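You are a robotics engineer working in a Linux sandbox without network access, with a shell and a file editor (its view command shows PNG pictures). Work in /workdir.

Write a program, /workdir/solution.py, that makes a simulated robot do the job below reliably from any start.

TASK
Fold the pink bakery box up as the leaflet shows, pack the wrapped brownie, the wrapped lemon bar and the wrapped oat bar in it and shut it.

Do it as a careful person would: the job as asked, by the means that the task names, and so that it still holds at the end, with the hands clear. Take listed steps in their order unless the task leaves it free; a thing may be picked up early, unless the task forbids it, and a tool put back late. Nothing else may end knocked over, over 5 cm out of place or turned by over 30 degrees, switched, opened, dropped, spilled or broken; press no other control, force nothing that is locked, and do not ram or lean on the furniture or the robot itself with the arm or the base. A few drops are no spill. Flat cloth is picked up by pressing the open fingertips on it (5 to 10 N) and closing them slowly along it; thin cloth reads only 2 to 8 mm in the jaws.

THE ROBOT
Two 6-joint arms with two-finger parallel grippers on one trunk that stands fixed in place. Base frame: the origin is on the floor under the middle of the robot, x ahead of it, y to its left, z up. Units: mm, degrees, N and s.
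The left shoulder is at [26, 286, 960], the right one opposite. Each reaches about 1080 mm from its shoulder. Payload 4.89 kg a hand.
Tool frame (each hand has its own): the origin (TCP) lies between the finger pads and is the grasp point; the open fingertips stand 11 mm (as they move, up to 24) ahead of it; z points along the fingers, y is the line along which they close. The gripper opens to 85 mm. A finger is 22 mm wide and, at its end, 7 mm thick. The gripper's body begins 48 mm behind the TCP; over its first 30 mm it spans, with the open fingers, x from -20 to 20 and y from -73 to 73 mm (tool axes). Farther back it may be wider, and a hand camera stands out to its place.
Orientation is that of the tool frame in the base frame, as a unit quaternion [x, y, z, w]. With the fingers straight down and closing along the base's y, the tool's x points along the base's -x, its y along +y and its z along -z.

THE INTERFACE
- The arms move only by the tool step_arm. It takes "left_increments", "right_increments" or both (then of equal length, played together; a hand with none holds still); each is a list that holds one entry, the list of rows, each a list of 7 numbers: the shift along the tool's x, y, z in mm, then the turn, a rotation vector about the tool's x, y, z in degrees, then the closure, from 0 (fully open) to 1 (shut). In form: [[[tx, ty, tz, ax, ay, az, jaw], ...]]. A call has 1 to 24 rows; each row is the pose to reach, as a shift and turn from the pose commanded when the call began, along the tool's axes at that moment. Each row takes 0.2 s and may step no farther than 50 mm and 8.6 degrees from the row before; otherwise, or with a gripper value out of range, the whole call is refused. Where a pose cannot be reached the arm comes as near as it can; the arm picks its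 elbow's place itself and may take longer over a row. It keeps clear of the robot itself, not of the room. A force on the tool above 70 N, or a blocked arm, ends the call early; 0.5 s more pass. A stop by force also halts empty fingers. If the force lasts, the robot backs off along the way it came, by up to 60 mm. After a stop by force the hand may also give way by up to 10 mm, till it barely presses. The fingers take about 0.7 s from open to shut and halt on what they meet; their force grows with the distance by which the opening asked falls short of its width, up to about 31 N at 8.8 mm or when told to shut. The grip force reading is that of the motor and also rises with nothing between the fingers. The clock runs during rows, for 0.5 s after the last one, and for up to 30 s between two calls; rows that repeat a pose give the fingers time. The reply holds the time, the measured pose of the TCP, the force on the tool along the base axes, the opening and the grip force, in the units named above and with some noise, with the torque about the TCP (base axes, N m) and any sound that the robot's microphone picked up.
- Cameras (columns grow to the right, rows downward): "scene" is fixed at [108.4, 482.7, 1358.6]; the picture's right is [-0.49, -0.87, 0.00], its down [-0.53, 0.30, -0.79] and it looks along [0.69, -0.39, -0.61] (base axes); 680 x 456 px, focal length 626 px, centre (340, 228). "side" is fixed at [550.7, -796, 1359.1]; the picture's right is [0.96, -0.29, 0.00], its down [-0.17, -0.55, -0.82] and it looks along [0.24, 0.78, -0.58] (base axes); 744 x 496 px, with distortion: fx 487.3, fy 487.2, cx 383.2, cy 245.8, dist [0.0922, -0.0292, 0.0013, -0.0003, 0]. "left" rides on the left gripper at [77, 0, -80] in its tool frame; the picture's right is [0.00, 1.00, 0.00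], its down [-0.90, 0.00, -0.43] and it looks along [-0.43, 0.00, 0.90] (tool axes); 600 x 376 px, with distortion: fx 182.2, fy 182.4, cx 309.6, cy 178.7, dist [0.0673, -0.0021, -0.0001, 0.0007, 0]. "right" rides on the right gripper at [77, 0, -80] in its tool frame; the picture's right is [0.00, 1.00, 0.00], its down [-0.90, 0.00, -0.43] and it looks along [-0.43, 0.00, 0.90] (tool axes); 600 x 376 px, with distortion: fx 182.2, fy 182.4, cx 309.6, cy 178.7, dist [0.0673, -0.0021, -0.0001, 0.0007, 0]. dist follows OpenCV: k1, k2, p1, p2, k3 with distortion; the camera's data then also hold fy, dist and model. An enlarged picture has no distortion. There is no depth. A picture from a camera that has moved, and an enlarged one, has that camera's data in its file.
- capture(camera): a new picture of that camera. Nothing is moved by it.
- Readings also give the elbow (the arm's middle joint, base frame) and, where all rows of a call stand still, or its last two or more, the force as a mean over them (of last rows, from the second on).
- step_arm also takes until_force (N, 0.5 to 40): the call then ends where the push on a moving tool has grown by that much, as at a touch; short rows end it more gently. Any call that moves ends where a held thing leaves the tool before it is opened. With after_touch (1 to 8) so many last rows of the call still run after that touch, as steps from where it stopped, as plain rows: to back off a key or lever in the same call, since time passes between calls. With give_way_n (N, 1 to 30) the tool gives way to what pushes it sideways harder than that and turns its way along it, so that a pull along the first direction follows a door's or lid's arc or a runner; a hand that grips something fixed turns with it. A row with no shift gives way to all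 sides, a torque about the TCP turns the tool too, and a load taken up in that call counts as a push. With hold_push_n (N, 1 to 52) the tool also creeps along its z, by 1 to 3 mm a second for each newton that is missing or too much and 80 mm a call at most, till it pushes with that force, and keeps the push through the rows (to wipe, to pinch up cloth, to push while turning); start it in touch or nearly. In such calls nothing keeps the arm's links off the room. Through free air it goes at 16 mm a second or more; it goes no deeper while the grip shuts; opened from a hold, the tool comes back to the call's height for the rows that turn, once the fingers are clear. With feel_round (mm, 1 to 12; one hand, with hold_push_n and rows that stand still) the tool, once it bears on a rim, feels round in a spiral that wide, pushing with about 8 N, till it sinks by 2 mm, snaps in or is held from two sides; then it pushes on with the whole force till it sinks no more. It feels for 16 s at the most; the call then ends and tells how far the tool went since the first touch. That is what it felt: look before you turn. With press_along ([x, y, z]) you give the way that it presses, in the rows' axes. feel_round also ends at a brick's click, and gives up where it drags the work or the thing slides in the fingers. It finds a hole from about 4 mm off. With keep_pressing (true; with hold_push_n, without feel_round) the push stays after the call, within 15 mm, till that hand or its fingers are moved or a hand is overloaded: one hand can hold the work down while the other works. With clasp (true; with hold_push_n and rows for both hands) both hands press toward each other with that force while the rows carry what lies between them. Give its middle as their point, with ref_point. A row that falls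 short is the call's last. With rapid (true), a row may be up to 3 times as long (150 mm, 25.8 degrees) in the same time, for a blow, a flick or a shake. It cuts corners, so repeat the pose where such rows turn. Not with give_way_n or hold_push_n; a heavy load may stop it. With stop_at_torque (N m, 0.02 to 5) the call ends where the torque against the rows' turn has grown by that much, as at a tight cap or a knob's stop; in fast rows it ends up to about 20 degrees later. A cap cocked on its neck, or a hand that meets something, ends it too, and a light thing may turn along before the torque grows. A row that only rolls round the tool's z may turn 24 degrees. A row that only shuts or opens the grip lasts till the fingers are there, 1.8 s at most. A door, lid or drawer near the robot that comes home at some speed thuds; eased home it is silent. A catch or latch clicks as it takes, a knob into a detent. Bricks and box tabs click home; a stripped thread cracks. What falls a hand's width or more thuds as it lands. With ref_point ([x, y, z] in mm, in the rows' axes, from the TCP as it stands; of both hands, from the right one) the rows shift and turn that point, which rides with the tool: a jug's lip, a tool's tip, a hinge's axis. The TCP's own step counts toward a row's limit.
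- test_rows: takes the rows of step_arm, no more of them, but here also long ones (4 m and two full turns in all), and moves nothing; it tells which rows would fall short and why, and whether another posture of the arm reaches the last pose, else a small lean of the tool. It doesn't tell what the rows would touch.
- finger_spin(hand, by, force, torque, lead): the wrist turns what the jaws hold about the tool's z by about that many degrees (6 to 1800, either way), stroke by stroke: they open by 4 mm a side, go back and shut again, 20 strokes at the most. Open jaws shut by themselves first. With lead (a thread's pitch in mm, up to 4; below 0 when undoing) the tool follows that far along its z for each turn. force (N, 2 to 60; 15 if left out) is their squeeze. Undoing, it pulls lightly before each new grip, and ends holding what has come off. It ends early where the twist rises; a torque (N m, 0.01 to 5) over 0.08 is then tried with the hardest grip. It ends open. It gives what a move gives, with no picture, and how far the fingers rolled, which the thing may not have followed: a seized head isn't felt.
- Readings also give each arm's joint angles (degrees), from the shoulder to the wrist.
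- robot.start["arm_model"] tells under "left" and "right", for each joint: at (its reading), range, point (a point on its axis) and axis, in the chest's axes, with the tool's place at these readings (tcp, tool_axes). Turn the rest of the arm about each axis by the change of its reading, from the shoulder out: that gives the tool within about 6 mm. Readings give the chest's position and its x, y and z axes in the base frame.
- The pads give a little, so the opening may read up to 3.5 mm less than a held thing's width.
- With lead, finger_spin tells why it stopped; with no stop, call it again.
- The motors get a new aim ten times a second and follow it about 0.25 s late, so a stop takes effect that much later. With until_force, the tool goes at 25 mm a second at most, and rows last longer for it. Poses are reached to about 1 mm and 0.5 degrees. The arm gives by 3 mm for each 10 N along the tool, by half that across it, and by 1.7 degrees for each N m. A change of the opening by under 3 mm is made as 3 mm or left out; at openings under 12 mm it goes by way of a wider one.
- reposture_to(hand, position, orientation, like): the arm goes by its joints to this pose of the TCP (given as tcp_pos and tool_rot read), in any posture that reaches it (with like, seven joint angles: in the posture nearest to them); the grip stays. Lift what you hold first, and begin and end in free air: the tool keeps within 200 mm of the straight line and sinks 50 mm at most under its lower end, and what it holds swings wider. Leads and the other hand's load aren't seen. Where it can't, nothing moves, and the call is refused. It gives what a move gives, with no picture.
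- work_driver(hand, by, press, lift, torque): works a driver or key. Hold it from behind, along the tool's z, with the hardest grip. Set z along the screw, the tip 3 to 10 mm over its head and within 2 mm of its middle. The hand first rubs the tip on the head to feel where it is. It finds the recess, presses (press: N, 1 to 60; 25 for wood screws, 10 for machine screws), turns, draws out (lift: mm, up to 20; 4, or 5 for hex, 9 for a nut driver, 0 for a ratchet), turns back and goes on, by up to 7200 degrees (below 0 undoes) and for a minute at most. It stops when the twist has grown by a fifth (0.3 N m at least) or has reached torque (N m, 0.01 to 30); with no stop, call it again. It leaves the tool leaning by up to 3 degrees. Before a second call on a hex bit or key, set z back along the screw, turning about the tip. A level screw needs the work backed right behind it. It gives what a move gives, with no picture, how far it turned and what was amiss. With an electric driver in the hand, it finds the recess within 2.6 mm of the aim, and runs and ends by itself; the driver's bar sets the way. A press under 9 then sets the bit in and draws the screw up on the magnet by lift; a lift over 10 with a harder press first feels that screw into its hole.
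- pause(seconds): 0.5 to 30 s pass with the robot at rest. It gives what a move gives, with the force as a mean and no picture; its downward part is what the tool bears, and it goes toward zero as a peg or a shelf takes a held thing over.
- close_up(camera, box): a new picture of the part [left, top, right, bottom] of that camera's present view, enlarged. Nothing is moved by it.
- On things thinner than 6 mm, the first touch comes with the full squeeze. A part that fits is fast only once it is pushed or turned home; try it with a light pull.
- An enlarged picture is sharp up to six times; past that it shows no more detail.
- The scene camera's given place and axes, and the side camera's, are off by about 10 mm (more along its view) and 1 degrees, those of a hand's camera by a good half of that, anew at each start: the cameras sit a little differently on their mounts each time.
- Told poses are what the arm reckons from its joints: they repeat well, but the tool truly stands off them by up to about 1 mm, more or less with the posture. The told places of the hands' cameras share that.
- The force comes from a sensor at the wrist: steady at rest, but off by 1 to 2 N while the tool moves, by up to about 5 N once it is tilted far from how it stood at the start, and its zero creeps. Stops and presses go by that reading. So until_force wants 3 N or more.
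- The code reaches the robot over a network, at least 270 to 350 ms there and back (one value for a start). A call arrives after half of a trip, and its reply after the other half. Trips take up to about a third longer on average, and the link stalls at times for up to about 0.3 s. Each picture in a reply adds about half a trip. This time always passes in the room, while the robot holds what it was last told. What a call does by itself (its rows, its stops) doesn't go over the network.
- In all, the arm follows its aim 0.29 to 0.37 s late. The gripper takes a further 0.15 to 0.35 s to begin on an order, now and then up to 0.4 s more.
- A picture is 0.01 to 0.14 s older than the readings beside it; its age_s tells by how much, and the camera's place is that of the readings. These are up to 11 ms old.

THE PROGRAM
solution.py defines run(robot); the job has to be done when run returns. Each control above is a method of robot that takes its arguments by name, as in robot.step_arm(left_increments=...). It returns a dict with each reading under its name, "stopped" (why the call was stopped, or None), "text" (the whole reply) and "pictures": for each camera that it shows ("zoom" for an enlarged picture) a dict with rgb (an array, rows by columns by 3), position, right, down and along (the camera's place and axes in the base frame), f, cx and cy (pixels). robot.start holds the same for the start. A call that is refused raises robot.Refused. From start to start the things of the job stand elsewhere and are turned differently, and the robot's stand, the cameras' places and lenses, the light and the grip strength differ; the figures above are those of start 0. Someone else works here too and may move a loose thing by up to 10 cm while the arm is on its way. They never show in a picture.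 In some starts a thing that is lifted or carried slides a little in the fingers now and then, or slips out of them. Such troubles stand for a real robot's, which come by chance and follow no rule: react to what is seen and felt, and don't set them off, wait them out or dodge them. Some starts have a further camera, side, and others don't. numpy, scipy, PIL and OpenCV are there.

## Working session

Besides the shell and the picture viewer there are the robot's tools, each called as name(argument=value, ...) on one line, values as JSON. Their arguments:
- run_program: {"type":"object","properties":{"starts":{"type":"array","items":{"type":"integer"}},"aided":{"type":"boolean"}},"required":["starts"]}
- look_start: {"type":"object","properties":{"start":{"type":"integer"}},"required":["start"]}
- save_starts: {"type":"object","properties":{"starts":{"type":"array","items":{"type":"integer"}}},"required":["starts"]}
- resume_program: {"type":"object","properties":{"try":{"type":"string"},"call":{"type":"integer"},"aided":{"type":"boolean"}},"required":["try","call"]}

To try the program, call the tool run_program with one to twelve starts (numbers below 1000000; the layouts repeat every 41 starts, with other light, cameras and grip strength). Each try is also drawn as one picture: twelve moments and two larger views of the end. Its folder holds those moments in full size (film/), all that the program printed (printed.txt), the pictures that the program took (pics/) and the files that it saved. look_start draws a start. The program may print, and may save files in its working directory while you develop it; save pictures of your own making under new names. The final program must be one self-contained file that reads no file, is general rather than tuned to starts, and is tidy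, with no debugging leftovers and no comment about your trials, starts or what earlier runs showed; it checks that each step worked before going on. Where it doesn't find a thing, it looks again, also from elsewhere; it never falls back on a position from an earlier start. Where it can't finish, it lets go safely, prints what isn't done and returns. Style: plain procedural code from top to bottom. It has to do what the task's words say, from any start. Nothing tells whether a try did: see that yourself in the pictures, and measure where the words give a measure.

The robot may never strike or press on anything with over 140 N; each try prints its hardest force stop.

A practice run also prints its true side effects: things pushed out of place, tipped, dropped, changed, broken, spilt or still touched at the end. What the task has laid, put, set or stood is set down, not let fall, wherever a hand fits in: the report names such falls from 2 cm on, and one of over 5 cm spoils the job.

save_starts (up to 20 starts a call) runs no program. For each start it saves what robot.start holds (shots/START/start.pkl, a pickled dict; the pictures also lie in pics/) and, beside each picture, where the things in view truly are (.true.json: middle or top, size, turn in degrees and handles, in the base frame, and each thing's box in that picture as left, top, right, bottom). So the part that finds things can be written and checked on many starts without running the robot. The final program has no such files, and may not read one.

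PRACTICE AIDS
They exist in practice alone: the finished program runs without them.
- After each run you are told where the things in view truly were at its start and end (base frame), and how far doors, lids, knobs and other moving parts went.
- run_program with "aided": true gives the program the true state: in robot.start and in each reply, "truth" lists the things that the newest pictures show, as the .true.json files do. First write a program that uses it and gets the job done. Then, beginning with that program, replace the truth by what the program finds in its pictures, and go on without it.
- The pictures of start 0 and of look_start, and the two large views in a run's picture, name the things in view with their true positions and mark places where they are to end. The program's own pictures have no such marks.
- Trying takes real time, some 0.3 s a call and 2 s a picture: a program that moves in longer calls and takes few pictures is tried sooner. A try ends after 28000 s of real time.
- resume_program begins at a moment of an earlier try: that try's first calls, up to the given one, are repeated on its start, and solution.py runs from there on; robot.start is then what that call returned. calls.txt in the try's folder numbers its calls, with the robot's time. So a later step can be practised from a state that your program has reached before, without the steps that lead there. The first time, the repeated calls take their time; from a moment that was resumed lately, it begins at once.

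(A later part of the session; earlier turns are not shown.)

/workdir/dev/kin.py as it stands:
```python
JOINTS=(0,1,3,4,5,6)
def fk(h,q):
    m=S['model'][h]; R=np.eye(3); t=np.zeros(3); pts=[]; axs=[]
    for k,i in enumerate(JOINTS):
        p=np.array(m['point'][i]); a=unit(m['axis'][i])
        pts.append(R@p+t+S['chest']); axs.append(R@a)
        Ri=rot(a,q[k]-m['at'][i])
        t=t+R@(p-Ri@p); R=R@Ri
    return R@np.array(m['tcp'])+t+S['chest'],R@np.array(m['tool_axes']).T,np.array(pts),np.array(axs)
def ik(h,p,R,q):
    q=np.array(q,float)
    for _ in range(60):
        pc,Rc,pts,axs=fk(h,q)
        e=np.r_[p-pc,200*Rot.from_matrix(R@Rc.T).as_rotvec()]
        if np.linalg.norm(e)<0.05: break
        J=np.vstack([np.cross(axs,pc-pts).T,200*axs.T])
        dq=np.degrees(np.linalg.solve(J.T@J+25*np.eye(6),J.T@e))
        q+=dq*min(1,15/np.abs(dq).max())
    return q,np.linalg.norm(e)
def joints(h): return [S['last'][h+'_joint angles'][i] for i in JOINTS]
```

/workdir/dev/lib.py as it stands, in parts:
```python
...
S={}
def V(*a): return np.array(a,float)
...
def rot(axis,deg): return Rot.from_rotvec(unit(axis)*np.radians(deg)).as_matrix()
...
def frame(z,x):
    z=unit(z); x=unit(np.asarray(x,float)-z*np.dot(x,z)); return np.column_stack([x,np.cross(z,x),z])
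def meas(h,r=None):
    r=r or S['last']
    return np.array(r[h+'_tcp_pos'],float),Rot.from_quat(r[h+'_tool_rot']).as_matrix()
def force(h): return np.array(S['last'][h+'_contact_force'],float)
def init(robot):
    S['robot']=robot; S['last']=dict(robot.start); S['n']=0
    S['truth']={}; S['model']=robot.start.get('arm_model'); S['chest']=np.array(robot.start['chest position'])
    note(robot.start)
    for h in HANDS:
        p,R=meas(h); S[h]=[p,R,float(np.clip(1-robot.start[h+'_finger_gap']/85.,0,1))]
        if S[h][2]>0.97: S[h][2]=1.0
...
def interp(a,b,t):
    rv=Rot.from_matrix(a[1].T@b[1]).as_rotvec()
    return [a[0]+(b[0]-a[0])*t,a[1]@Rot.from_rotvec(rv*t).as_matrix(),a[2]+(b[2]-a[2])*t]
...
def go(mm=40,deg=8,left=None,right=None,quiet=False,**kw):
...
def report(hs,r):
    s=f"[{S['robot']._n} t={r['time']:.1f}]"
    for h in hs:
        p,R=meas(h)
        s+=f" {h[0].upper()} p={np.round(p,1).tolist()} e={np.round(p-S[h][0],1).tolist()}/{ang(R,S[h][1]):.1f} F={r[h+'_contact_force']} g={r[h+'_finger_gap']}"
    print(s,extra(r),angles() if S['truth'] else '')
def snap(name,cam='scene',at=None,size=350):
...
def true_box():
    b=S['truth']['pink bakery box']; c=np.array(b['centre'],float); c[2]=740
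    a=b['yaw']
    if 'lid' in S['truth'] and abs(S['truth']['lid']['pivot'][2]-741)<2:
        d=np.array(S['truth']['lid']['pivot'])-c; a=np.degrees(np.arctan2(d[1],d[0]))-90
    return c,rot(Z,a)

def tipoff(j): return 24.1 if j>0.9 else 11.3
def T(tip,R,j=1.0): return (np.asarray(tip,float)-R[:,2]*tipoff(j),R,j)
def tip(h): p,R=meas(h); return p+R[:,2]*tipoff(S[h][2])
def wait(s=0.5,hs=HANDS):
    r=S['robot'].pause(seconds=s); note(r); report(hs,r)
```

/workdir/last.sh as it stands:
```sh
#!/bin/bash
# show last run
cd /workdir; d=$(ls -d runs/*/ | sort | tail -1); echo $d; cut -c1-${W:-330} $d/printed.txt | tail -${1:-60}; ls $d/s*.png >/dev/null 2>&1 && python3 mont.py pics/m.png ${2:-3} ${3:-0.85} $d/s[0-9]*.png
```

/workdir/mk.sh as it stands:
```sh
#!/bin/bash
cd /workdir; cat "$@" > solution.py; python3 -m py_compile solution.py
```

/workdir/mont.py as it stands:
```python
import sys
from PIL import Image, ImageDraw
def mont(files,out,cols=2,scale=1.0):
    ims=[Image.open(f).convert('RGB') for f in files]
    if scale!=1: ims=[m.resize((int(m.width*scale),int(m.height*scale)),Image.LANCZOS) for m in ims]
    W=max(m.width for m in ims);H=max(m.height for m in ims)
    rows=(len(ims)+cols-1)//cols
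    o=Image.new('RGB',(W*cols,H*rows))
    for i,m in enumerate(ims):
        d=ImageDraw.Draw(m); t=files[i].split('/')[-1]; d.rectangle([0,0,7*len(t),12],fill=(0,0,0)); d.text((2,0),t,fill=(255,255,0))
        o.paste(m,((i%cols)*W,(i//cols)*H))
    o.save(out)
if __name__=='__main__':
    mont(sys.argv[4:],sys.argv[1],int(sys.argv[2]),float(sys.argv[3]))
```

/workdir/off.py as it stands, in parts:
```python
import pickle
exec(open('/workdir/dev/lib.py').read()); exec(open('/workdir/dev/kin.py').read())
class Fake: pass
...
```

run_program(starts=[14], aided=true)

```text
start 14: the program ran to its end; ended at 33 s after 20 calls; force stops 0; side effects: bake box is still touched; picture: runs/007_start14/film.png
truly, at the start (base frame, mm): pink bakery box middle [758.0, -124.0, 741.0], turned 4.0 degrees; wrapped brownie middle [796.0, -482.0, 749.0], turned -5.0 degrees; pink bakery box inside top [758.0, -122.0, 743.0], turned 4.0 degrees; wrapped lemon bar middle [932.0, -378.0, 749.0], turned 97.0 degrees; wrapped oat bar middle [790.0, 288.0, 749.0], turned 134.0 degrees; pink bakery box left lid wing middle [633.0, 92.0, 741.0], turned to 0.0 degrees (shut 90.0, open 0.0); pink bakery box lid middle [741.0, 97.0, 741.0], turned to 0.0 degrees (shut 90.0, open 0.0); pink bakery box left back ear middle [632.0, -21.0, 741.0], turned to 0.0 degrees (shut 90.0, open 0.0); pink bakery box lid flap middle [733.0, 200.0, 741.0], turned to 0.0 degrees (shut 90.0, open 0.0); pink bakery box back wall middle [749.0, -11.0, 741.0], turned to -0.0 degrees (shut 90.0, open 0.0); pink bakery box left front ear middle [649.0, -245.0, 741.0], turned to -0.0 degrees (shut 90.0, open 0.0); pink bakery box right lid wing middle [848.0, 108.0, 741.0], turned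 to 0.0 degrees (shut 90.0, open 0.0); pink bakery box inner wall middle [772.0, -296.0, 741.0], turned to -0.0 degrees (shut 90.0, open 0.0); pink bakery box left side middle [640.0, -133.0, 741.0], turned to 0.0 degrees (shut 90.0, open 0.0); pink bakery box wall top middle [769.0, -267.0, 741.0], turned to -0.0 degrees (shut 90.0, open 0.0); pink bakery box right back ear middle [867.0, -3.0, 741.0], turned to 0.0 degrees (shut 90.0, open 0.0)
truly, at the end (base frame, mm): pink bakery box middle [759.0, -124.0, 741.0], turned 4.0 degrees; wrapped brownie middle [796.0, -482.0, 749.0], turned -5.0 degrees; pink bakery box inside top [759.0, -123.0, 743.0], turned 4.0 degrees; wrapped lemon bar middle [932.0, -378.0, 749.0], turned 97.0 degrees; wrapped oat bar middle [790.0, 288.0, 749.0], turned 134.0 degrees; pink bakery box left side middle [642.0, -134.0, 742.0], turned to 1.0 degrees (shut 90.0, open 0.0); pink bakery box back wall middle [751.0, -12.0, 741.0], turned to 0.0 degrees (shut 90.0, open 0.0); pink bakery box right side middle [877.0, -115.0, 742.0], turned to 0.0 degrees (shut 90.0, open 0.0); pink bakery box right back ear middle [868.0, -3.0, 742.0], turned to 0.0 degrees (shut 90.0, open 0.0); pink bakery box left back ear middle [633.0, -21.0, 742.0], turned to 0.0 degrees (shut 90.0, open 0.0); pink bakery box left front ear middle [651.0, -246.0, 742.0], turned to 0.0 degrees (shut 90.0, open 0.0); pink bakery box front wall middle [768.0, -237.0, 742.0], turned to -0.0 degrees (shut 90.0, open 0.0); pink bakery box right front ear middle [886.0, -227.0, 742.0], turned to 0.0 degrees (shut 90.0, open 0.0); pink bakery box wall top middle [771.0, -267.0, 742.0], turned to -0.0 degrees (shut 90.0, open 0.0); pink bakery box lid middle [742.0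, 96.0, 741.0], turned to -0.0 degrees (shut 90.0, open 0.0); pink bakery box inner wall middle [773.0, -296.0, 742.0], turned to -0.0 degrees (shut 90.0, open 0.0)
truly, parts that move: pink bakery box left lid wing turns from 90 (shut) to 0 (open) degrees: 0 at the start, 0 to 0 on the way, 0 at the end; pink bakery box lid turns from 90 (shut) to 0 (open) degrees: 0 at the start, 0 to 0 on the way, -0 at the end; pink bakery box left back ear turns from 90 (shut) to 0 (open) degrees: 0 at the start, 0 to 0 on the way, 0 at the end; pink bakery box lid flap turns from 90 (shut) to 0 (open) degrees: 0 at the start, 0 to 0 on the way, 0 at the end; pink bakery box back wall turns from 90 (shut) to 0 (open) degrees: -0 at the start, -0 to -0 on the way, 0 at the end; pink bakery box left front ear turns from 90 (shut) to 0 (open) degrees: -0 at the start, -0 to -0 on the way, 0 at the end; pink bakery box right lid wing turns from 90 (shut) to 0 (open) degrees: 0 at the start, 0 to 0 on the way, 0 at the end; pink bakery box inner wall turns from 90 (shut) to 0 (open) degrees: -0 at the start, -0 to -0 on the way, -0 at the end
[2 t=2.5] L p=[775.4, -97.8, 871.4] e=[-0.6, -0.3, 0.1]/0.1 F=[0.3, 0.5, 0.4] g=85.1 R p=[588.1, -136.5, 884.1] e=[-0.4, 0.9, 0.0]/0.3 F=[-0.1, 0.4, -0.1] g=0.0  {}
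[3 t=4.1] L p=[775.9, -97.5, 759.5] e=[-0.1, 0.0, 0.2]/0.1 F=[0.2, 0.2, 0.8] g=85.1 R p=[597.8, -136.4, 764.6] e=[-0.7, 0.2, -0.3]/0.3 F=[0.6, -0.1, 0.5] g=0.0  {}
[4 t=6.1] L p=[776.2, -97.9, 753.5] e=[0.2, -0.4, -5.8]/0.3 F=[-6.0, 3.9, 19.7] g=85.6  {}
[6 t=9.7] R p=[604.1, -135.7, 765.0] e=[-4.4, 0.1, 0.1]/0.2 F=[-1.0, 0.8, 0.1] g=0.0 stopped in row 10 (right hand): the force on the tool changed by as much as was asked; the commanded pose now lies on the row's line, as far along as the tool got {}
edge [-154.39152993    0.47961728    0.90004823]
[7 t=11.3] R p=[604.4, -136.0, 765.2] e=[-0.2, 0.1, 0.3]/0.3 F=[-1.5, 0.8, -0.2] g=0.0  {}
[8 t=12.8] R p=[604.5, -136.2, 765.4] e=[-0.6, -0.1, 0.5]/0.4 F=[-3.3, 0.7, -0.1] g=0.0  {}
[9 t=14.5] R p=[604.6, -136.2, 765.4] e=[-1.0, -0.1, 0.5]/0.4 F=[-3.1, 0.4, -0.1] g=0.0  {}
[10 t=16.0] R p=[605.0, -136.2, 765.2] e=[-1.1, -0.2, 0.3]/0.6 F=[-6.4, -0.3, 0.6] g=0.0  {}
[11 t=17.6] R p=[607.2, -135.9, 774.3] e=[0.3, 0.1, 0.1]/0.2 F=[-0.1, 0.7, 0.1] g=0.0  {'left side': 1.0}
[12 t=19.2] R p=[609.2, -135.5, 783.3] e=[-0.1, 0.3, 0.2]/0.3 F=[0.2, 0.0, 0.5] g=0.0  {'left side': 1.0}
[13 t=20.8] R p=[613.2, -135.7, 792.0] e=[-0.0, -0.2, 0.4]/0.3 F=[-0.1, 0.0, -0.6] g=0.0  {'left side': 1.0}
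[14 t=22.3] R p=[621.7, -134.7, 797.1] e=[0.1, 0.1, 0.2]/0.3 F=[0.4, -0.7, 0.7] g=0.0  {'left side': 1.0}
[15 t=23.9] R p=[632.7, -133.7, 797.1] e=[0.0, 0.2, -0.1]/0.3 F=[-0.1, 0.3, 0.1] g=0.0  {'left side': 1.0}
[17 t=26.0] R p=[638.5, -133.5, 794.6] e=[0.1, -0.0, 0.5]/0.3 F=[0.5, 0.2, 1.4] g=0.0  {'left side': 1.0}
[18 t=28.1] R p=[655.5, -132.5, 794.4] e=[-0.3, -0.4, 0.3]/0.3 F=[0.3, 0.6, -0.1] g=0.0  {'left side': 1.0}
[19 t=30.4] R p=[588.4, -137.6, 794.0] e=[-0.1, -0.2, -0.1]/0.4 F=[0.7, -0.1, -0.1] g=0.0  {'left side': 1.0}
[21 t=33.1] L p=[777.3, -97.8, 753.2] e=[1.1, 0.1, -0.3]/0.2 F=[-0.8, 1.3, 20.1] g=85.6 R p=[588.4, -137.6, 793.9] e=[-0.1, -0.2, -0.2]/0.4 F=[0.4, 0.0, -0.3] g=0.0  {'left side': 1.0}
95.34703350067139
```

```bash
cd /workdir; ./last.sh 0
```

```text
runs/007_start14/
```

View /workdir/pics/m.png

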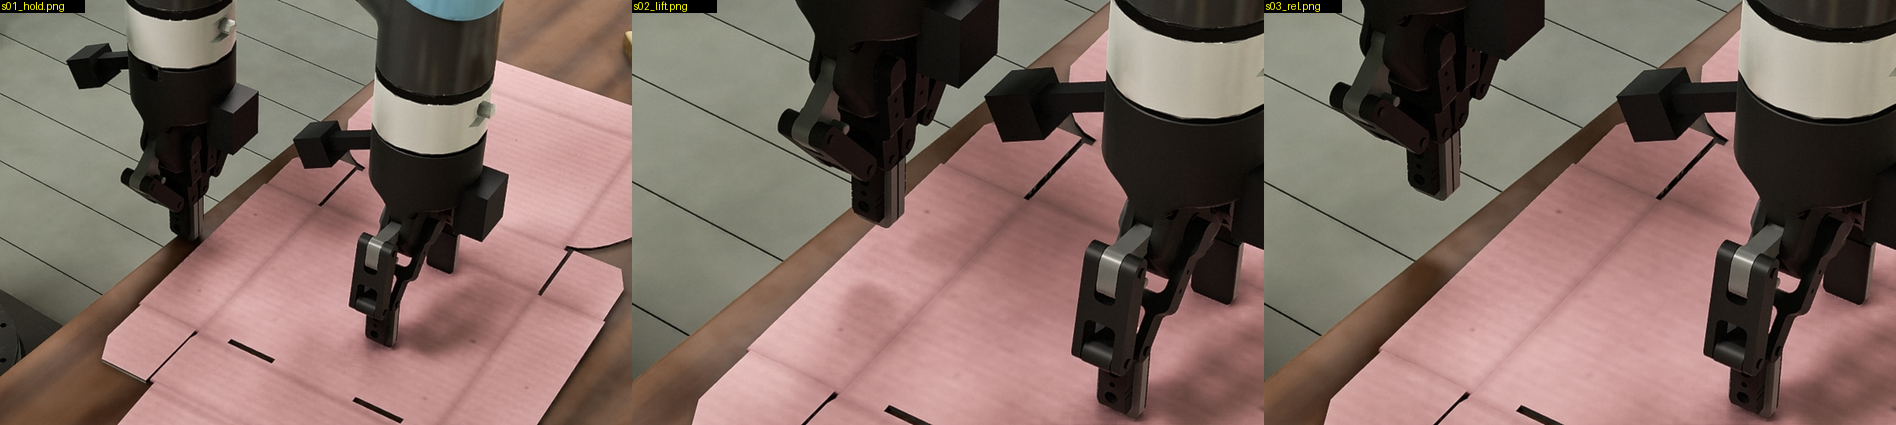

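```bash
cd /workdir; cat > dev/e3.py <<'EOF'
def run(robot):
    init(robot); t0=time.time()
    c,B=true_box()
    W=lambda u,v,z: c+B@V(u,v,z)
    Rd=B@frame(-Z,-X)
    Rb=B@frame(-Z,-Y)
    go(left=[T(W(20,25,120),Rd,0)],right=[T(W(-170,0,120),Rb)],quiet=True)
    go(left=[T(W(20,25,8),Rd,0)],right=[T(W(-156,0,0.6),Rb)])
    go(left=[T(W(20,25,-3),Rd,0)],mm=4)
    snap('hold','side',W(-120,0,20),250)
    go(right=[T(W(-145,0,0.6),Rb)],mm=1,until_force=4)
    e=B.T@(tip('right')-c); print('edge',e)
    u0=e[0]
    for k in range(4):
        go(right=[T(W(u0+0.7*(k+1),0,0.6),Rb)]*3)
        if force('right')[0]<-6: break
    u0+=0.7*(k+1)
    for a in (2,4,7,10,15,20,30,40):
        go(right=[T(W(u0+53.3*(1-np.cos(np.radians(a))),0,0.6+53.3*np.sin(np.radians(a))*(1 if a<15 else 1-(a-15)/150)),Rb)])
        if a>6 and S['truth']['left side']['now']<a/2: break
    snap('lift','side',W(-120,0,20),250)
    if S['truth']['left side']['now']>20:
        for u in (-120,-102.5):
            go(right=[T(W(u,0,30),Rb)],mm=4)
        go(right=[T(W(-170,0,30),Rb)],mm=10)
        snap('rel','side',W(-100,0,30),300)
        wait(1)
    print(time.time()-t0)
EOF
./mk.sh dev/lib.py dev/kin.py dev/e3.py
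```

```text
(no output)
```

run_program(starts=[14], aided=true)

```text
start 14: the program ran to its end; ended at 21 s after 13 calls; force stops 0; side effects: bake box is still touched; picture: runs/008_start14/film.png
truly, at the start (base frame, mm): pink bakery box middle [758.0, -124.0, 741.0], turned 4.0 degrees; wrapped brownie middle [796.0, -482.0, 749.0], turned -5.0 degrees; pink bakery box inside top [758.0, -122.0, 743.0], turned 4.0 degrees; wrapped lemon bar middle [932.0, -378.0, 749.0], turned 97.0 degrees; wrapped oat bar middle [790.0, 288.0, 749.0], turned 134.0 degrees; pink bakery box left lid wing middle [633.0, 92.0, 741.0], turned to 0.0 degrees (shut 90.0, open 0.0); pink bakery box lid middle [741.0, 97.0, 741.0], turned to 0.0 degrees (shut 90.0, open 0.0); pink bakery box left back ear middle [632.0, -21.0, 741.0], turned to 0.0 degrees (shut 90.0, open 0.0); pink bakery box lid flap middle [733.0, 200.0, 741.0], turned to 0.0 degrees (shut 90.0, open 0.0); pink bakery box back wall middle [749.0, -11.0, 741.0], turned to -0.0 degrees (shut 90.0, open 0.0); pink bakery box left front ear middle [649.0, -245.0, 741.0], turned to -0.0 degrees (shut 90.0, open 0.0); pink bakery box right lid wing middle [848.0, 108.0, 741.0], turned to 0.0 degrees (shut 90.0, open 0.0); pink bakery box inner wall middle [772.0, -296.0, 741.0], turned to -0.0 degrees (shut 90.0, open 0.0); pink bakery box left side middle [640.0, -133.0, 741.0], turned to 0.0 degrees (shut 90.0, open 0.0); pink bakery box wall top middle [769.0, -267.0, 741.0], turned to -0.0 degrees (shut 90.0, open 0.0); pink bakery box right back ear middle [867.0, -3.0, 741.0], turned to 0.0 degrees (shut 90.0, open 0.0)
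truly, at the end (base frame, mm): pink bakery box middle [760.0, -124.0, 742.0], turned 5.0 degrees; wrapped brownie middle [796.0, -482.0, 749.0], turned -5.0 degrees; pink bakery box inside top [760.0, -122.0, 743.0], turned 5.0 degrees; wrapped lemon bar middle [932.0, -378.0, 749.0], turned 97.0 degrees; wrapped oat bar middle [790.0, 288.0, 749.0], turned 134.0 degrees; pink bakery box left side middle [642.0, -133.0, 741.0], turned to -0.0 degrees (shut 90.0, open 0.0); pink bakery box back wall middle [751.0, -11.0, 741.0], turned to -0.0 degrees (shut 90.0, open 0.0); pink bakery box right side middle [878.0, -115.0, 742.0], turned to 0.0 degrees (shut 90.0, open 0.0); pink bakery box left back ear middle [633.0, -21.0, 742.0], turned to 0.0 degrees (shut 90.0, open 0.0); pink bakery box left front ear middle [651.0, -245.0, 742.0], turned to 0.0 degrees (shut 90.0, open 0.0); pink bakery box right back ear middle [869.0, -3.0, 742.0], turned to 0.0 degrees (shut 90.0, open 0.0); pink bakery box front wall middle [769.0, -237.0, 742.0], turned to 0.0 degrees (shut 90.0, open 0.0); pink bakery box wall top middle [771.0, -267.0, 742.0], turned to -0.0 degrees (shut 90.0, open 0.0); pink bakery box right front ear middle [886.0, -227.0, 742.0], turned to 0.0 degrees (shut 90.0, open 0.0); pink bakery box lid middle [742.0, 97.0, 741.0], turned to 0.0 degrees (shut 90.0, open 0.0); pink bakery box inner wall middle [773.0, -296.0, 742.0], turned to -0.0 degrees (shut 90.0, open 0.0)
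truly, parts that move: pink bakery box left lid wing turns from 90 (shut) to 0 (open) degrees: 0 at the start, 0 to 0 on the way, 0 at the end; pink bakery box lid turns from 90 (shut) to 0 (open) degrees: 0 at the start, 0 to 0 on the way, 0 at the end; pink bakery box left back ear turns from 90 (shut) to 0 (open) degrees: 0 at the start, 0 to 0 on the way, 0 at the end; pink bakery box lid flap turns from 90 (shut) to 0 (open) degrees: 0 at the start, 0 to 0 on the way, 0 at the end; pink bakery box back wall turns from 90 (shut) to 0 (open) degrees: -0 at the start, -0 to -0 on the way, -0 at the end; pink bakery box left front ear turns from 90 (shut) to 0 (open) degrees: -0 at the start, -0 to -0 on the way, 0 at the end; pink bakery box right lid wing turns from 90 (shut) to 0 (open) degrees: 0 at the start, 0 to 0 on the way, 0 at the end; pink bakery box inner wall turns from 90 (shut) to 0 (open) degrees: -0 at the start, -0 to -0 on the way, -0 at the end
[3 t=5.1] L p=[775.9, -97.0, 758.9] e=[-0.1, 0.5, -0.4]/0.2 F=[-0.2, 0.2, 0.0] g=85.1 R p=[602.3, -135.9, 764.8] e=[-0.2, 0.4, 0.1]/0.4 F=[-0.5, 0.6, 0.1] g=0.0  {}
[4 t=6.6] L p=[775.8, -97.5, 753.7] e=[-0.2, 0.0, 5.4]/0.1 F=[-2.9, 1.9, 9.0] g=85.6  {}
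[6 t=10.1] R p=[610.5, -135.4, 766.6] e=[-3.0, 0.0, 1.9]/0.4 F=[1.0, -0.6, 3.9] g=0.0 stopped in row 9 (right hand): the force on the tool changed by as much as was asked; the commanded pose now lies on the row's line, as far along as the tool got {}
edge [-147.94251186    0.20374357    2.5000963 ]
[7 t=11.7] R p=[610.2, -135.3, 765.8] e=[-1.0, 0.3, 1.1]/0.3 F=[-2.7, -0.2, 8.7] g=0.0  {}
[8 t=13.2] R p=[610.2, -135.3, 765.8] e=[-1.7, 0.3, 1.1]/0.3 F=[-2.6, 0.1, 8.7] g=0.0  {}
[9 t=14.8] R p=[610.7, -135.3, 765.9] e=[-1.9, 0.2, 1.2]/0.3 F=[-3.7, 0.4, 8.8] g=0.0  {}
[10 t=16.3] R p=[611.3, -135.1, 765.9] e=[-2.0, 0.4, 1.2]/0.3 F=[-3.6, 0.2, 8.5] g=0.0  {}
[11 t=17.5] R p=[612.0, -135.2, 766.3] e=[-1.3, 0.2, -0.3]/0.3 F=[-1.3, -0.4, 6.1] g=0.0  {}
[12 t=18.6] R p=[612.0, -135.2, 766.7] e=[-1.4, 0.2, -1.7]/0.3 F=[-0.3, 0.0, 2.4] g=0.0  {}
[13 t=19.8] R p=[612.7, -135.4, 770.0] e=[-1.0, 0.0, -1.2]/0.3 F=[-0.7, 0.6, 0.0] g=0.0  {}
47.27107214927673
```

```bash
cd /workdir; ./last.sh 0
```

```text
runs/008_start14/
```

View /workdir/pics/m.png

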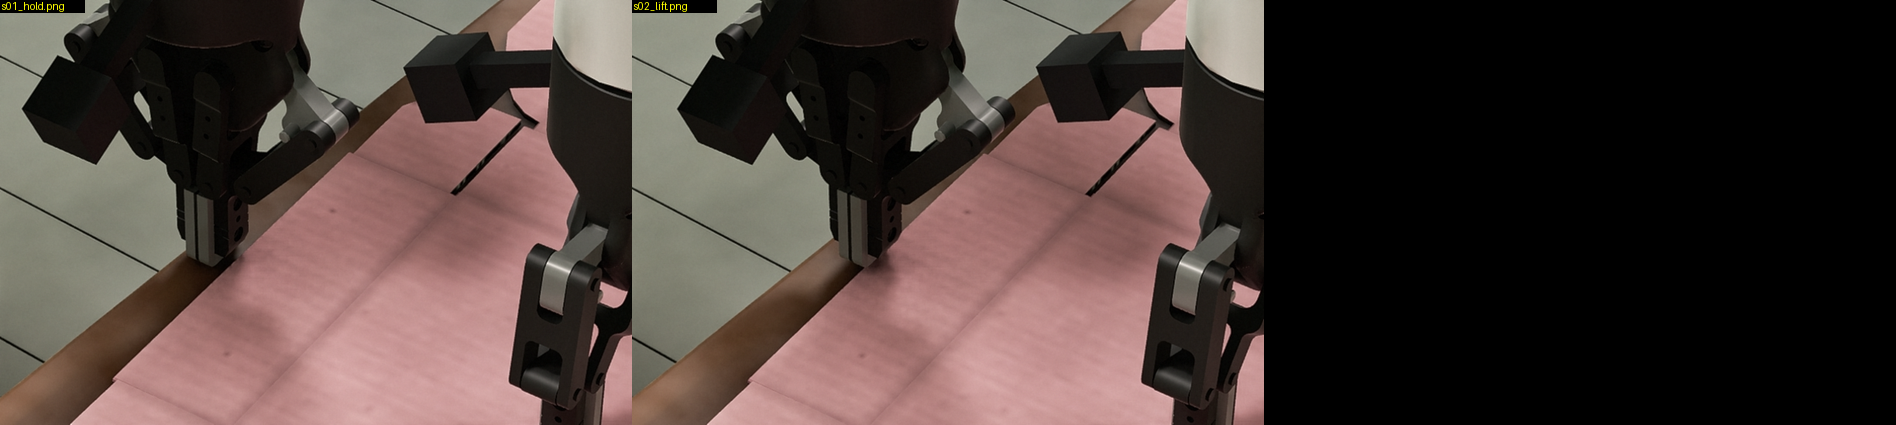

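```bash
cd /workdir; python3 - <<'EOF'
s=open('/workdir/dev/lib.py').read()
s=s.replace("def tipoff(j): return 24.1 if j>0.9 else 11.3\n","""def tipoff(j):
    y=55.0-42.5*j
    return 11.3+np.sqrt(57.1**2-(y-18)**2)-np.sqrt(57.1**2-37**2)
""")
open('/workdir/dev/lib.py','w').write(s)
import numpy as np
for j in (0,.25,.5,.75,1):
    y=55.0-42.5*j
    print(j,11.3+np.sqrt(57.1**2-(y-18)**2)-np.sqrt(57.1**2-37**2))
EOF
cat > dev/e4.py <<'EOF'
def run(robot):
    init(robot); t0=time.time()
    c,B=true_box()
    W=lambda u,v,z: c+B@V(u,v,z)
    Rd=B@frame(-Z,-X)
    j=0.5
    def P(u,z,lean):
        R=B@rot(Y,-lean)@frame(-Z,-Y)
        inward=R[:,1]*np.sign(R[:,1]@B[:,0])
        return T(W(u,0,z)+inward*42.5*(1-j),R,j)
    def where(lean):
        p,R=meas('right'); inward=R[:,1]*np.sign(R[:,1]@B[:,0])
        return B.T@(tip('right')-inward*42.5*(1-j)-c)
    go(left=[T(W(40,35,120),Rd,0)],right=[P(-152,120,15)],quiet=True)
    go(left=[T(W(40,35,8),Rd,0)],right=[P(-152,8,15)])
    go(left=[T(W(40,35,-5),Rd,0)],mm=4)
    go(right=[P(-152,-4,15)],mm=1.5,until_force=4)
    z0=where(15)[2]; print('z0',z0)
    snap('hold','side',W(-120,0,20),200)
    go(right=[P(-152,z0+0.3,15)])
    go(right=[P(-138,z0+0.3,15)],mm=1,until_force=4)
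    e=where(15); print('edge',e)
    u0=e[0]
    for k in range(4):
        go(right=[P(u0+0.7*(k+1),z0+0.3,15)]*3)
        if force('right')[0]<-6: break
    u0+=0.7*(k+1)
    for a in (2,4,7,10,15,20,30,40):
        go(right=[P(u0+53.3*(1-np.cos(np.radians(a))),z0+0.3+53.3*np.sin(np.radians(a))*(1 if a<15 else 1-(a-15)/150),15)])
        if a>6 and S['truth']['left side']['now']<a/2: break
    snap('lift','side',W(-120,0,20),200)
    print(time.time()-t0)
EOF
./mk.sh dev/lib.py dev/kin.py dev/e4.py
```

```text
0 11.299999999999997
0.25 18.453208400395226
0.5 22.69451298990934
0.75 24.67919444345857
1 24.644152810958914
```

run_program(starts=[14], aided=true)

```text
start 14: the program ran to its end; ended at 25 s after 15 calls; force stops 0; side effects: bake box is still touched; picture: runs/009_start14/film.png
truly, at the start (base frame, mm): pink bakery box middle [758.0, -124.0, 741.0], turned 4.0 degrees; wrapped brownie middle [796.0, -482.0, 749.0], turned -5.0 degrees; pink bakery box inside top [758.0, -122.0, 743.0], turned 4.0 degrees; wrapped lemon bar middle [932.0, -378.0, 749.0], turned 97.0 degrees; wrapped oat bar middle [790.0, 288.0, 749.0], turned 134.0 degrees; pink bakery box left lid wing middle [633.0, 92.0, 741.0], turned to 0.0 degrees (shut 90.0, open 0.0); pink bakery box lid middle [741.0, 97.0, 741.0], turned to 0.0 degrees (shut 90.0, open 0.0); pink bakery box left back ear middle [632.0, -21.0, 741.0], turned to 0.0 degrees (shut 90.0, open 0.0); pink bakery box lid flap middle [733.0, 200.0, 741.0], turned to 0.0 degrees (shut 90.0, open 0.0); pink bakery box back wall middle [749.0, -11.0, 741.0], turned to -0.0 degrees (shut 90.0, open 0.0); pink bakery box left front ear middle [649.0, -245.0, 741.0], turned to -0.0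 degrees (shut 90.0, open 0.0); pink bakery box right lid wing middle [848.0, 108.0, 741.0], turned to 0.0 degrees (shut 90.0, open 0.0); pink bakery box inner wall middle [772.0, -296.0, 741.0], turned to -0.0 degrees (shut 90.0, open 0.0); pink bakery box left side middle [640.0, -133.0, 741.0], turned to 0.0 degrees (shut 90.0, open 0.0); pink bakery box wall top middle [769.0, -267.0, 741.0], turned to -0.0 degrees (shut 90.0, open 0.0); pink bakery box right back ear middle [867.0, -3.0, 741.0], turned to 0.0 degrees (shut 90.0, open 0.0)
truly, at the end (base frame, mm): pink bakery box middle [762.0, -123.0, 741.0], turned 5.0 degrees; wrapped brownie middle [796.0, -482.0, 749.0], turned -5.0 degrees; pink bakery box inside top [762.0, -122.0, 743.0], turned 5.0 degrees; wrapped lemon bar middle [932.0, -378.0, 749.0], turned 97.0 degrees; wrapped oat bar middle [790.0, 288.0, 749.0], turned 134.0 degrees; pink bakery box left side middle [645.0, -133.0, 741.0], turned to -0.0 degrees (shut 90.0, open 0.0); pink bakery box back wall middle [753.0, -10.0, 741.0], turned to 0.0 degrees (shut 90.0, open 0.0); pink bakery box right side middle [880.0, -113.0, 742.0], turned to 0.0 degrees (shut 90.0, open 0.0); pink bakery box right back ear middle [870.0, -1.0, 742.0], turned to 0.0 degrees (shut 90.0, open 0.0); pink bakery box left back ear middle [635.0, -21.0, 742.0], turned to 0.0 degrees (shut 90.0, open 0.0); pink bakery box left front ear middle [654.0, -246.0, 742.0], turned to 0.0 degrees (shut 90.0, open 0.0); pink bakery box front wall middle [772.0, -236.0, 742.0], turned to 0.0 degrees (shut 90.0, open 0.0); pink bakery box right front ear middle [890.0, -225.0, 742.0], turned to 0.0 degrees (shut 90.0, open 0.0); pink bakery box wall top middle [775.0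, -266.0, 742.0], turned to -0.0 degrees (shut 90.0, open 0.0); pink bakery box lid middle [743.0, 97.0, 741.0], turned to -0.0 degrees (shut 90.0, open 0.0); pink bakery box right lid wing middle [850.0, 110.0, 742.0], turned to 0.0 degrees (shut 90.0, open 0.0)
truly, parts that move: pink bakery box left lid wing turns from 90 (shut) to 0 (open) degrees: 0 at the start, 0 to 0 on the way, 0 at the end; pink bakery box lid turns from 90 (shut) to 0 (open) degrees: 0 at the start, 0 to 0 on the way, -0 at the end; pink bakery box left back ear turns from 90 (shut) to 0 (open) degrees: 0 at the start, 0 to 0 on the way, 0 at the end; pink bakery box lid flap turns from 90 (shut) to 0 (open) degrees: 0 at the start, 0 to 0 on the way, 0 at the end; pink bakery box back wall turns from 90 (shut) to 0 (open) degrees: -0 at the start, -0 to -0 on the way, 0 at the end; pink bakery box left front ear turns from 90 (shut) to 0 (open) degrees: -0 at the start, -0 to -0 on the way, 0 at the end; pink bakery box right lid wing turns from 90 (shut) to 0 (open) degrees: 0 at the start, 0 to 0 on the way, 0 at the end; pink bakery box inner wall turns from 90 (shut) to 0 (open) degrees: -0 at the start, -0 to -0 on the way, -0 at the end
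[3 t=5.1] L p=[795.3, -85.7, 759.5] e=[0.2, 0.3, 0.2]/0.3 F=[-0.2, 0.8, 0.0] g=85.1 R p=[621.3, -134.3, 775.8] e=[0.2, 0.5, 0.4]/0.2 F=[-0.2, 1.5, 0.3] g=43.2  {}
[4 t=6.8] L p=[795.3, -85.8, 753.6] e=[0.2, 0.2, 7.3]/0.2 F=[-3.5, 2.0, 12.6] g=85.6  {}
[5 t=9.1] R p=[621.0, -134.7, 768.4] e=[-0.1, 0.1, 5.0]/0.2 F=[0.8, 0.3, 1.0] g=43.2 stopped in row 7 (right hand): the force on the tool changed by as much as was asked; the commanded pose now lies on the row's line, as far along as the tool got {}
z0 0.9674789438389553
[7 t=11.0] R p=[621.0, -134.7, 768.4] e=[-0.1, 0.1, -0.3]/0.3 F=[0.5, 0.5, 0.3] g=43.2  {}
[8 t=14.8] R p=[633.0, -133.5, 769.7] e=[-2.0, 0.2, 1.0]/0.3 F=[-0.8, 0.6, 3.1] g=43.2 stopped in row 14 (right hand): the force on the tool changed by as much as was asked; the commanded pose now lies on the row's line, as far along as the tool got {}
edge [-140.02859083    0.32350203    2.28782137]
[9 t=16.3] R p=[633.3, -133.6, 769.6] e=[-0.4, 0.2, 0.9]/0.2 F=[-2.3, 1.6, 4.3] g=43.2  {}
[10 t=17.9] R p=[633.4, -133.7, 769.6] e=[-1.0, 0.1, 0.9]/0.4 F=[-3.1, 1.7, 4.5] g=43.5  {}
[11 t=19.5] R p=[634.1, -133.8, 769.7] e=[-1.0, -0.1, 1.0]/0.4 F=[-3.4, 1.7, 6.0] g=43.5  {}
[12 t=21.0] R p=[635.5, -133.7, 769.7] e=[-0.3, -0.0, 1.0]/0.4 F=[-3.4, -1.4, 8.0] g=43.5  {}
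[13 t=22.2] R p=[635.6, -133.8, 770.0] e=[-0.2, -0.1, -0.5]/0.3 F=[-1.7, 0.1, 4.2] g=43.2  {}
[14 t=23.4] R p=[636.2, -134.2, 770.7] e=[0.3, -0.5, -1.7]/0.2 F=[0.4, 0.5, -0.2] g=43.2  {}
[15 t=24.6] R p=[636.4, -134.3, 773.4] e=[0.2, -0.7, -1.8]/0.2 F=[-0.8, 0.8, -0.3] g=43.2  {}
50.96558952331543
```

```bash
cd /workdir; ./last.sh 0 2 1.2
```

```text
runs/009_start14/
```

View /workdir/pics/m.png

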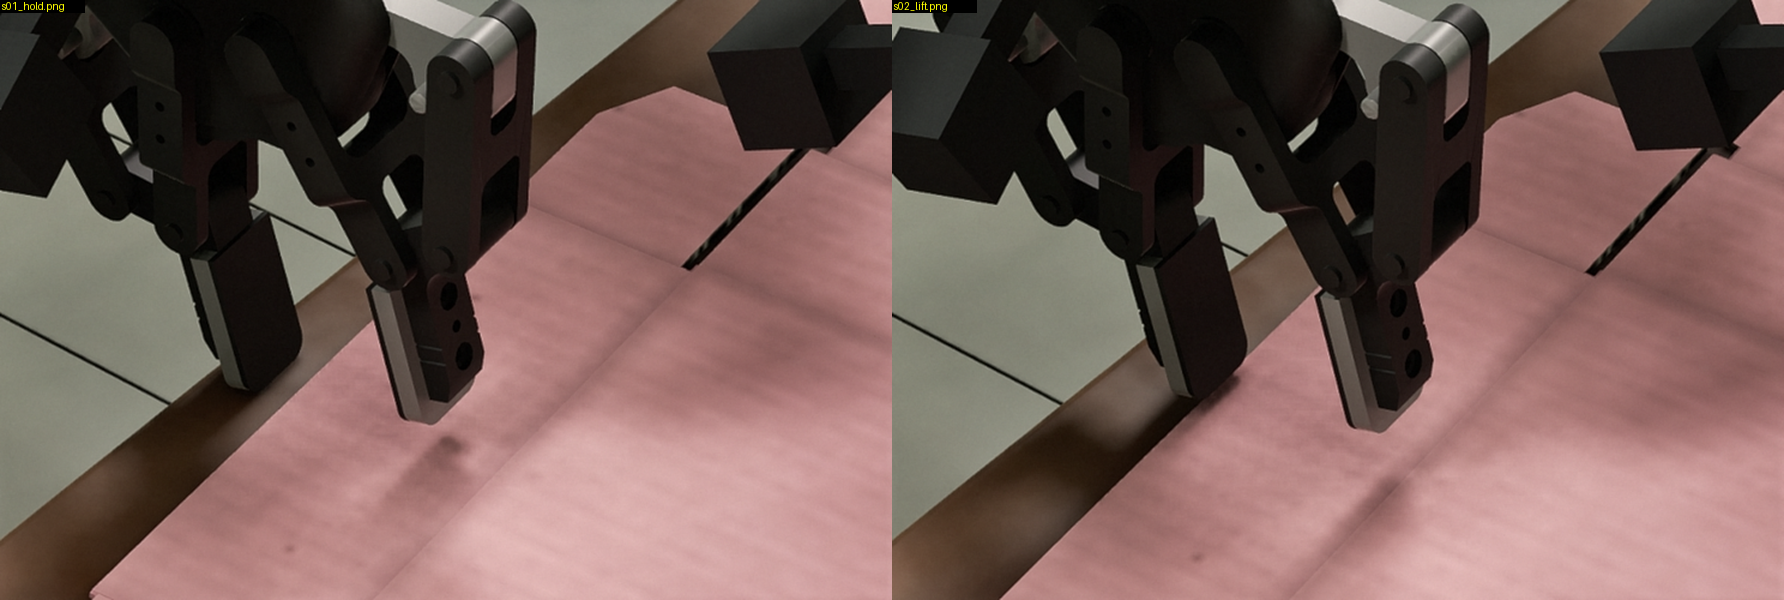

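```bash
cd /workdir; cat > dev/e5.py <<'EOF'
def run(robot):
    init(robot); t0=time.time()
    c,B=true_box()
    W=lambda u,v,z: c+B@V(u,v,z)
    Rd=B@frame(-Z,-X)
    j=0.0; L=4
    def P(u,z,lean=L):
        R=B@rot(Y,-lean)@frame(-Z,-Y)
        inward=R[:,1]*np.sign(R[:,1]@B[:,0])
        return T(W(u,-20,z)+inward*42.5*(1-j),R,j)
    def where():
        p,R=meas('right'); inward=R[:,1]*np.sign(R[:,1]@B[:,0])
        return B.T@(tip('right')-inward*42.5*(1-j)-c)
    Rl=B@rot(X,-25)@frame(-Z,-X)
    Rl=B@rot(X,-25)@frame(-Z,Y)
    go(left=[T(W(20,20,120),Rl,0)],right=[P(-150,120)],quiet=True)
    go(left=[T(W(20,20,12),Rl,0)],right=[P(-150,8)])
    go(left=[T(W(20,20,-5),Rl,0)],mm=4)
    go(right=[P(-150,-0.5)],mm=3)
    snap('hold','side',W(-120,0,20),200)
    go(right=[P(-138,0)],mm=1,until_force=4)
    e=where(); print('edge',e)
    u0=e[0]
    for k in range(4):
        go(right=[P(u0+0.7*(k+1),0)]*3)
        if force('right')[0]<-6: break
    u0+=0.7*(k+1)
    for a in (2,4,7,10,15,20,30):
        go(right=[P(u0+53.3*(1-np.cos(np.radians(a))),53.3*np.sin(np.radians(a))*(1 if a<15 else 1-(a-15)/150))])
        if a>6 and S['truth']['left side']['now']<a/2: break
    snap('lift','side',W(-120,0,20),200)
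    go(right=[P(-160,20),P(-200,100)])
    R45=B@rot(Y,-45)@frame(-Z,-X)
    go(right=[T(W(-230,0,60),R45,1)],quiet=True)
    p,R,_=S['left']
    go(left=[(p-X*40,R,0)],mm=8)
    c,B=true_box(); print(c)
    go(right=[T(W(-180,0,-10),R45,1),T(W(-130,0,-12),R45,1)],mm=15)
    snap('under','side',W(-120,0,20),250)
    def at(a,r=38):
        a=np.radians(a); n=V(-np.sin(a),0,-np.cos(a)); d=V(-np.cos(a),0,np.sin(a))
        q=V(-91.4,0,1.5)+d*r+n*1.5
        return q
    for amax in (20,45,70,100,130,160):
        def pose(a):
            lean=np.interp(a,[0,60,100,160],[45,45,45,10])
            R=B@rot(Y,-lean)@frame(-Z,-X)
            q=at(a)
            return T(W(*q)+R[:,0]*11,R,1)
        lo=S['truth']['left side']['now']
        go(right=[pose(a) for a in np.arange(max(lo-30,-15),amax+1,5)]+[pose(amax)]*3,quiet=True); report(['right'],S['reply'])
        go(right=[pose(a) for a in np.arange(amax,max(amax-70,-15)-1,-10)])
        if amax==130: wait(3,['right'])
    snap('end','side',W(-120,0,20),250)
    print(time.time()-t0)
EOF
./mk.sh dev/lib.py dev/kin.py dev/e5.py
```

```text
(no output)
```

run_program(starts=[14], aided=true)

```text
start 14: the program ran to its end; ended at 56 s after 33 calls; force stops 13, the hardest at 112 N; side effects: bake box is still touched; picture: runs/010_start14/film.png
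truly, at the start (base frame, mm): pink bakery box middle [758.0, -124.0, 741.0], turned 4.0 degrees; wrapped brownie middle [796.0, -482.0, 749.0], turned -5.0 degrees; pink bakery box inside top [758.0, -122.0, 743.0], turned 4.0 degrees; wrapped lemon bar middle [932.0, -378.0, 749.0], turned 97.0 degrees; wrapped oat bar middle [790.0, 288.0, 749.0], turned 134.0 degrees; pink bakery box left lid wing middle [633.0, 92.0, 741.0], turned to 0.0 degrees (shut 90.0, open 0.0); pink bakery box lid middle [741.0, 97.0, 741.0], turned to 0.0 degrees (shut 90.0, open 0.0); pink bakery box left back ear middle [632.0, -21.0, 741.0], turned to 0.0 degrees (shut 90.0, open 0.0); pink bakery box lid flap middle [733.0, 200.0, 741.0], turned to 0.0 degrees (shut 90.0, open 0.0); pink bakery box back wall middle [749.0, -11.0, 741.0], turned to -0.0 degrees (shut 90.0, open 0.0); pink bakery box left front ear middle [649.0, -245.0, 741.0], turned to -0.0 degrees (shut 90.0, open 0.0); pink bakery box right lid wing middle [848.0, 108.0, 741.0], turned to 0.0 degrees (shut 90.0, open 0.0); pink bakery box inner wall middle [772.0, -296.0, 741.0], turned to -0.0 degrees (shut 90.0, open 0.0); pink bakery box left side middle [640.0, -133.0, 741.0], turned to 0.0 degrees (shut 90.0, open 0.0); pink bakery box wall top middle [769.0, -267.0, 741.0], turned to -0.0 degrees (shut 90.0, open 0.0); pink bakery box right back ear middle [867.0, -3.0, 741.0], turned to 0.0 degrees (shut 90.0, open 0.0)
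truly, at the end (base frame, mm): pink bakery box middle [749.0, -121.0, 741.0], turned 5.0 degrees; wrapped brownie middle [796.0, -482.0, 749.0], turned -5.0 degrees; pink bakery box inside top [749.0, -120.0, 743.0], turned 5.0 degrees; wrapped lemon bar middle [932.0, -378.0, 749.0], turned 97.0 degrees; wrapped oat bar middle [790.0, 288.0, 749.0], turned 134.0 degrees; pink bakery box left side middle [631.0, -131.0, 742.0], turned to 1.2 degrees (shut 90.0, open 0.0); pink bakery box back wall middle [740.0, -8.0, 741.0], turned to 0.0 degrees (shut 90.0, open 0.0); pink bakery box left back ear middle [623.0, -19.0, 742.0], turned to 0.0 degrees (shut 90.0, open 0.0); pink bakery box left front ear middle [641.0, -243.0, 742.0], turned to 0.0 degrees (shut 90.0, open 0.0); pink bakery box right side middle [867.0, -112.0, 742.0], turned to 0.0 degrees (shut 90.0, open 0.0); pink bakery box front wall middle [758.0, -234.0, 742.0], turned to 0.0 degrees (shut 90.0, open 0.0); pink bakery box right back ear middle [858.0, 0.0, 742.0], turned to 0.0 degrees (shut 90.0, open 0.0); pink bakery box wall top middle [761.0, -264.0, 742.0], turned to -0.0 degrees (shut 90.0, open 0.0); pink bakery box right front ear middle [876.0, -224.0, 742.0], turned to 0.0 degrees (shut 90.0, open 0.0); pink bakery box lid middle [731.0, 99.0, 741.0], turned to -0.0 degrees (shut 90.0, open 0.0); pink bakery box inner wall middle [763.0, -293.0, 742.0], turned to -0.0 degrees (shut 90.0, open 0.0)
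truly, parts that move: pink bakery box left lid wing turns from 90 (shut) to 0 (open) degrees: 0 at the start, 0 to 0 on the way, 0 at the end; pink bakery box lid turns from 90 (shut) to 0 (open) degrees: 0 at the start, 0 to 0 on the way, -0 at the end; pink bakery box left back ear turns from 90 (shut) to 0 (open) degrees: 0 at the start, 0 to 0 on the way, 0 at the end; pink bakery box lid flap turns from 90 (shut) to 0 (open) degrees: 0 at the start, 0 to 0 on the way, 0 at the end; pink bakery box back wall turns from 90 (shut) to 0 (open) degrees: -0 at the start, -0 to -0 on the way, 0 at the end; pink bakery box left front ear turns from 90 (shut) to 0 (open) degrees: -0 at the start, -0 to -0 on the way, 0 at the end; pink bakery box right lid wing turns from 90 (shut) to 0 (open) degrees: 0 at the start, 0 to 0 on the way, 0 at the end; pink bakery box inner wall turns from 90 (shut) to 0 (open) degrees: -0 at the start, -0 to -0 on the way, -0 at the end
d in row 3 (right hand): the force on the tool passed its limit at 71 N (the readings are from after the stop); the commanded pose is now the measured one {'left side': 1.2}
[26 t=43.1] R p=[566.0, -136.8, 748.6] e=[-20.9, -0.7, -1.0]/4.7 F=[-4.7, 2.5, 2.8] g=0.0 stops so far: 7, the hardest at 93 N | stopped in row 3 (right hand): the force on the tool passed its limit at 76 N (the readings are from after the stop); the commanded pose is now the measured one {'left side': 1.2}
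[27 t=44.5] R p=[565.4, -136.7, 747.0] e=[0.0, 0.0, 0.0]/0.0 F=[-7.1, 2.7, 3.7] g=0.0 stops so far: 8, the hardest at 93 N | stopped in row 3 (right hand): the force on the tool passed its limit at 72 N (the readings are from after the stop); the commanded pose is now the measured one {'left side': 1.2}
[28 t=45.8] R p=[565.8, -137.0, 748.8] e=[-25.4, -1.2, -20.0]/3.6 F=[-6.2, 2.4, 4.2] g=0.0 stops so far: 9, the hardest at 93 N | stopped in row 3 (right hand): the force on the tool passed its limit at 78 N (the readings are from after the stop); the commanded pose is now the measured one {'left side': 1.2}
[29 t=47.2] R p=[565.3, -137.0, 748.0] e=[0.0, 0.0, 0.0]/0.0 F=[-7.0, 2.7, 3.9] g=0.0 stops so far: 10, the hardest at 93 N | stopped in row 3 (right hand): the force on the tool passed its limit at 73 N (the readings are from after the stop); the commanded pose is now the measured one {'left side': 1.2}
[30 t=48.5] R p=[566.8, -136.3, 751.3] e=[-37.7, -1.6, -32.0]/8.5 F=[-7.7, 0.4, 3.3] g=0.0 stops so far: 11, the hardest at 93 N | stopped in row 3 (right hand): the force on the tool passed its limit at 89 N (the readings are from after the stop); the commanded pose is now the measured one {'left side': 1.2}
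[31 t=52.5] R p=[566.7, -136.4, 751.1] e=[-0.1, -0.1, -0.2]/0.4 F=[-7.7, 0.4, 2.8] g=0.0 stops so far: 11, the hardest at 93 N {'left side': 1.2}
[32 t=54.0] R p=[565.3, -136.8, 748.3] e=[0.0, 0.0, 0.0]/0.0 F=[-7.0, 3.3, 3.8] g=0.0 stops so far: 12, the hardest at 93 N | stopped in row 4 (right hand): the force on the tool passed its limit at 73 N (the readings are from after the stop); the commanded pose is now the measured one {'left side': 1.2}
[33 t=55.4] R p=[567.7, -136.1, 751.4] e=[-55.6, -2.8, -37.7]/11.6 F=[-9.3, 0.9, 3.4] g=0.0 stops so far: 13, the hardest at 112 N | stopped in row 3 (right hand): the force on the tool passed its limit at 112 N (the readings are from after the stop); the commanded pose is now the measured one {'left side': 1.2}
113.69802975654602
```

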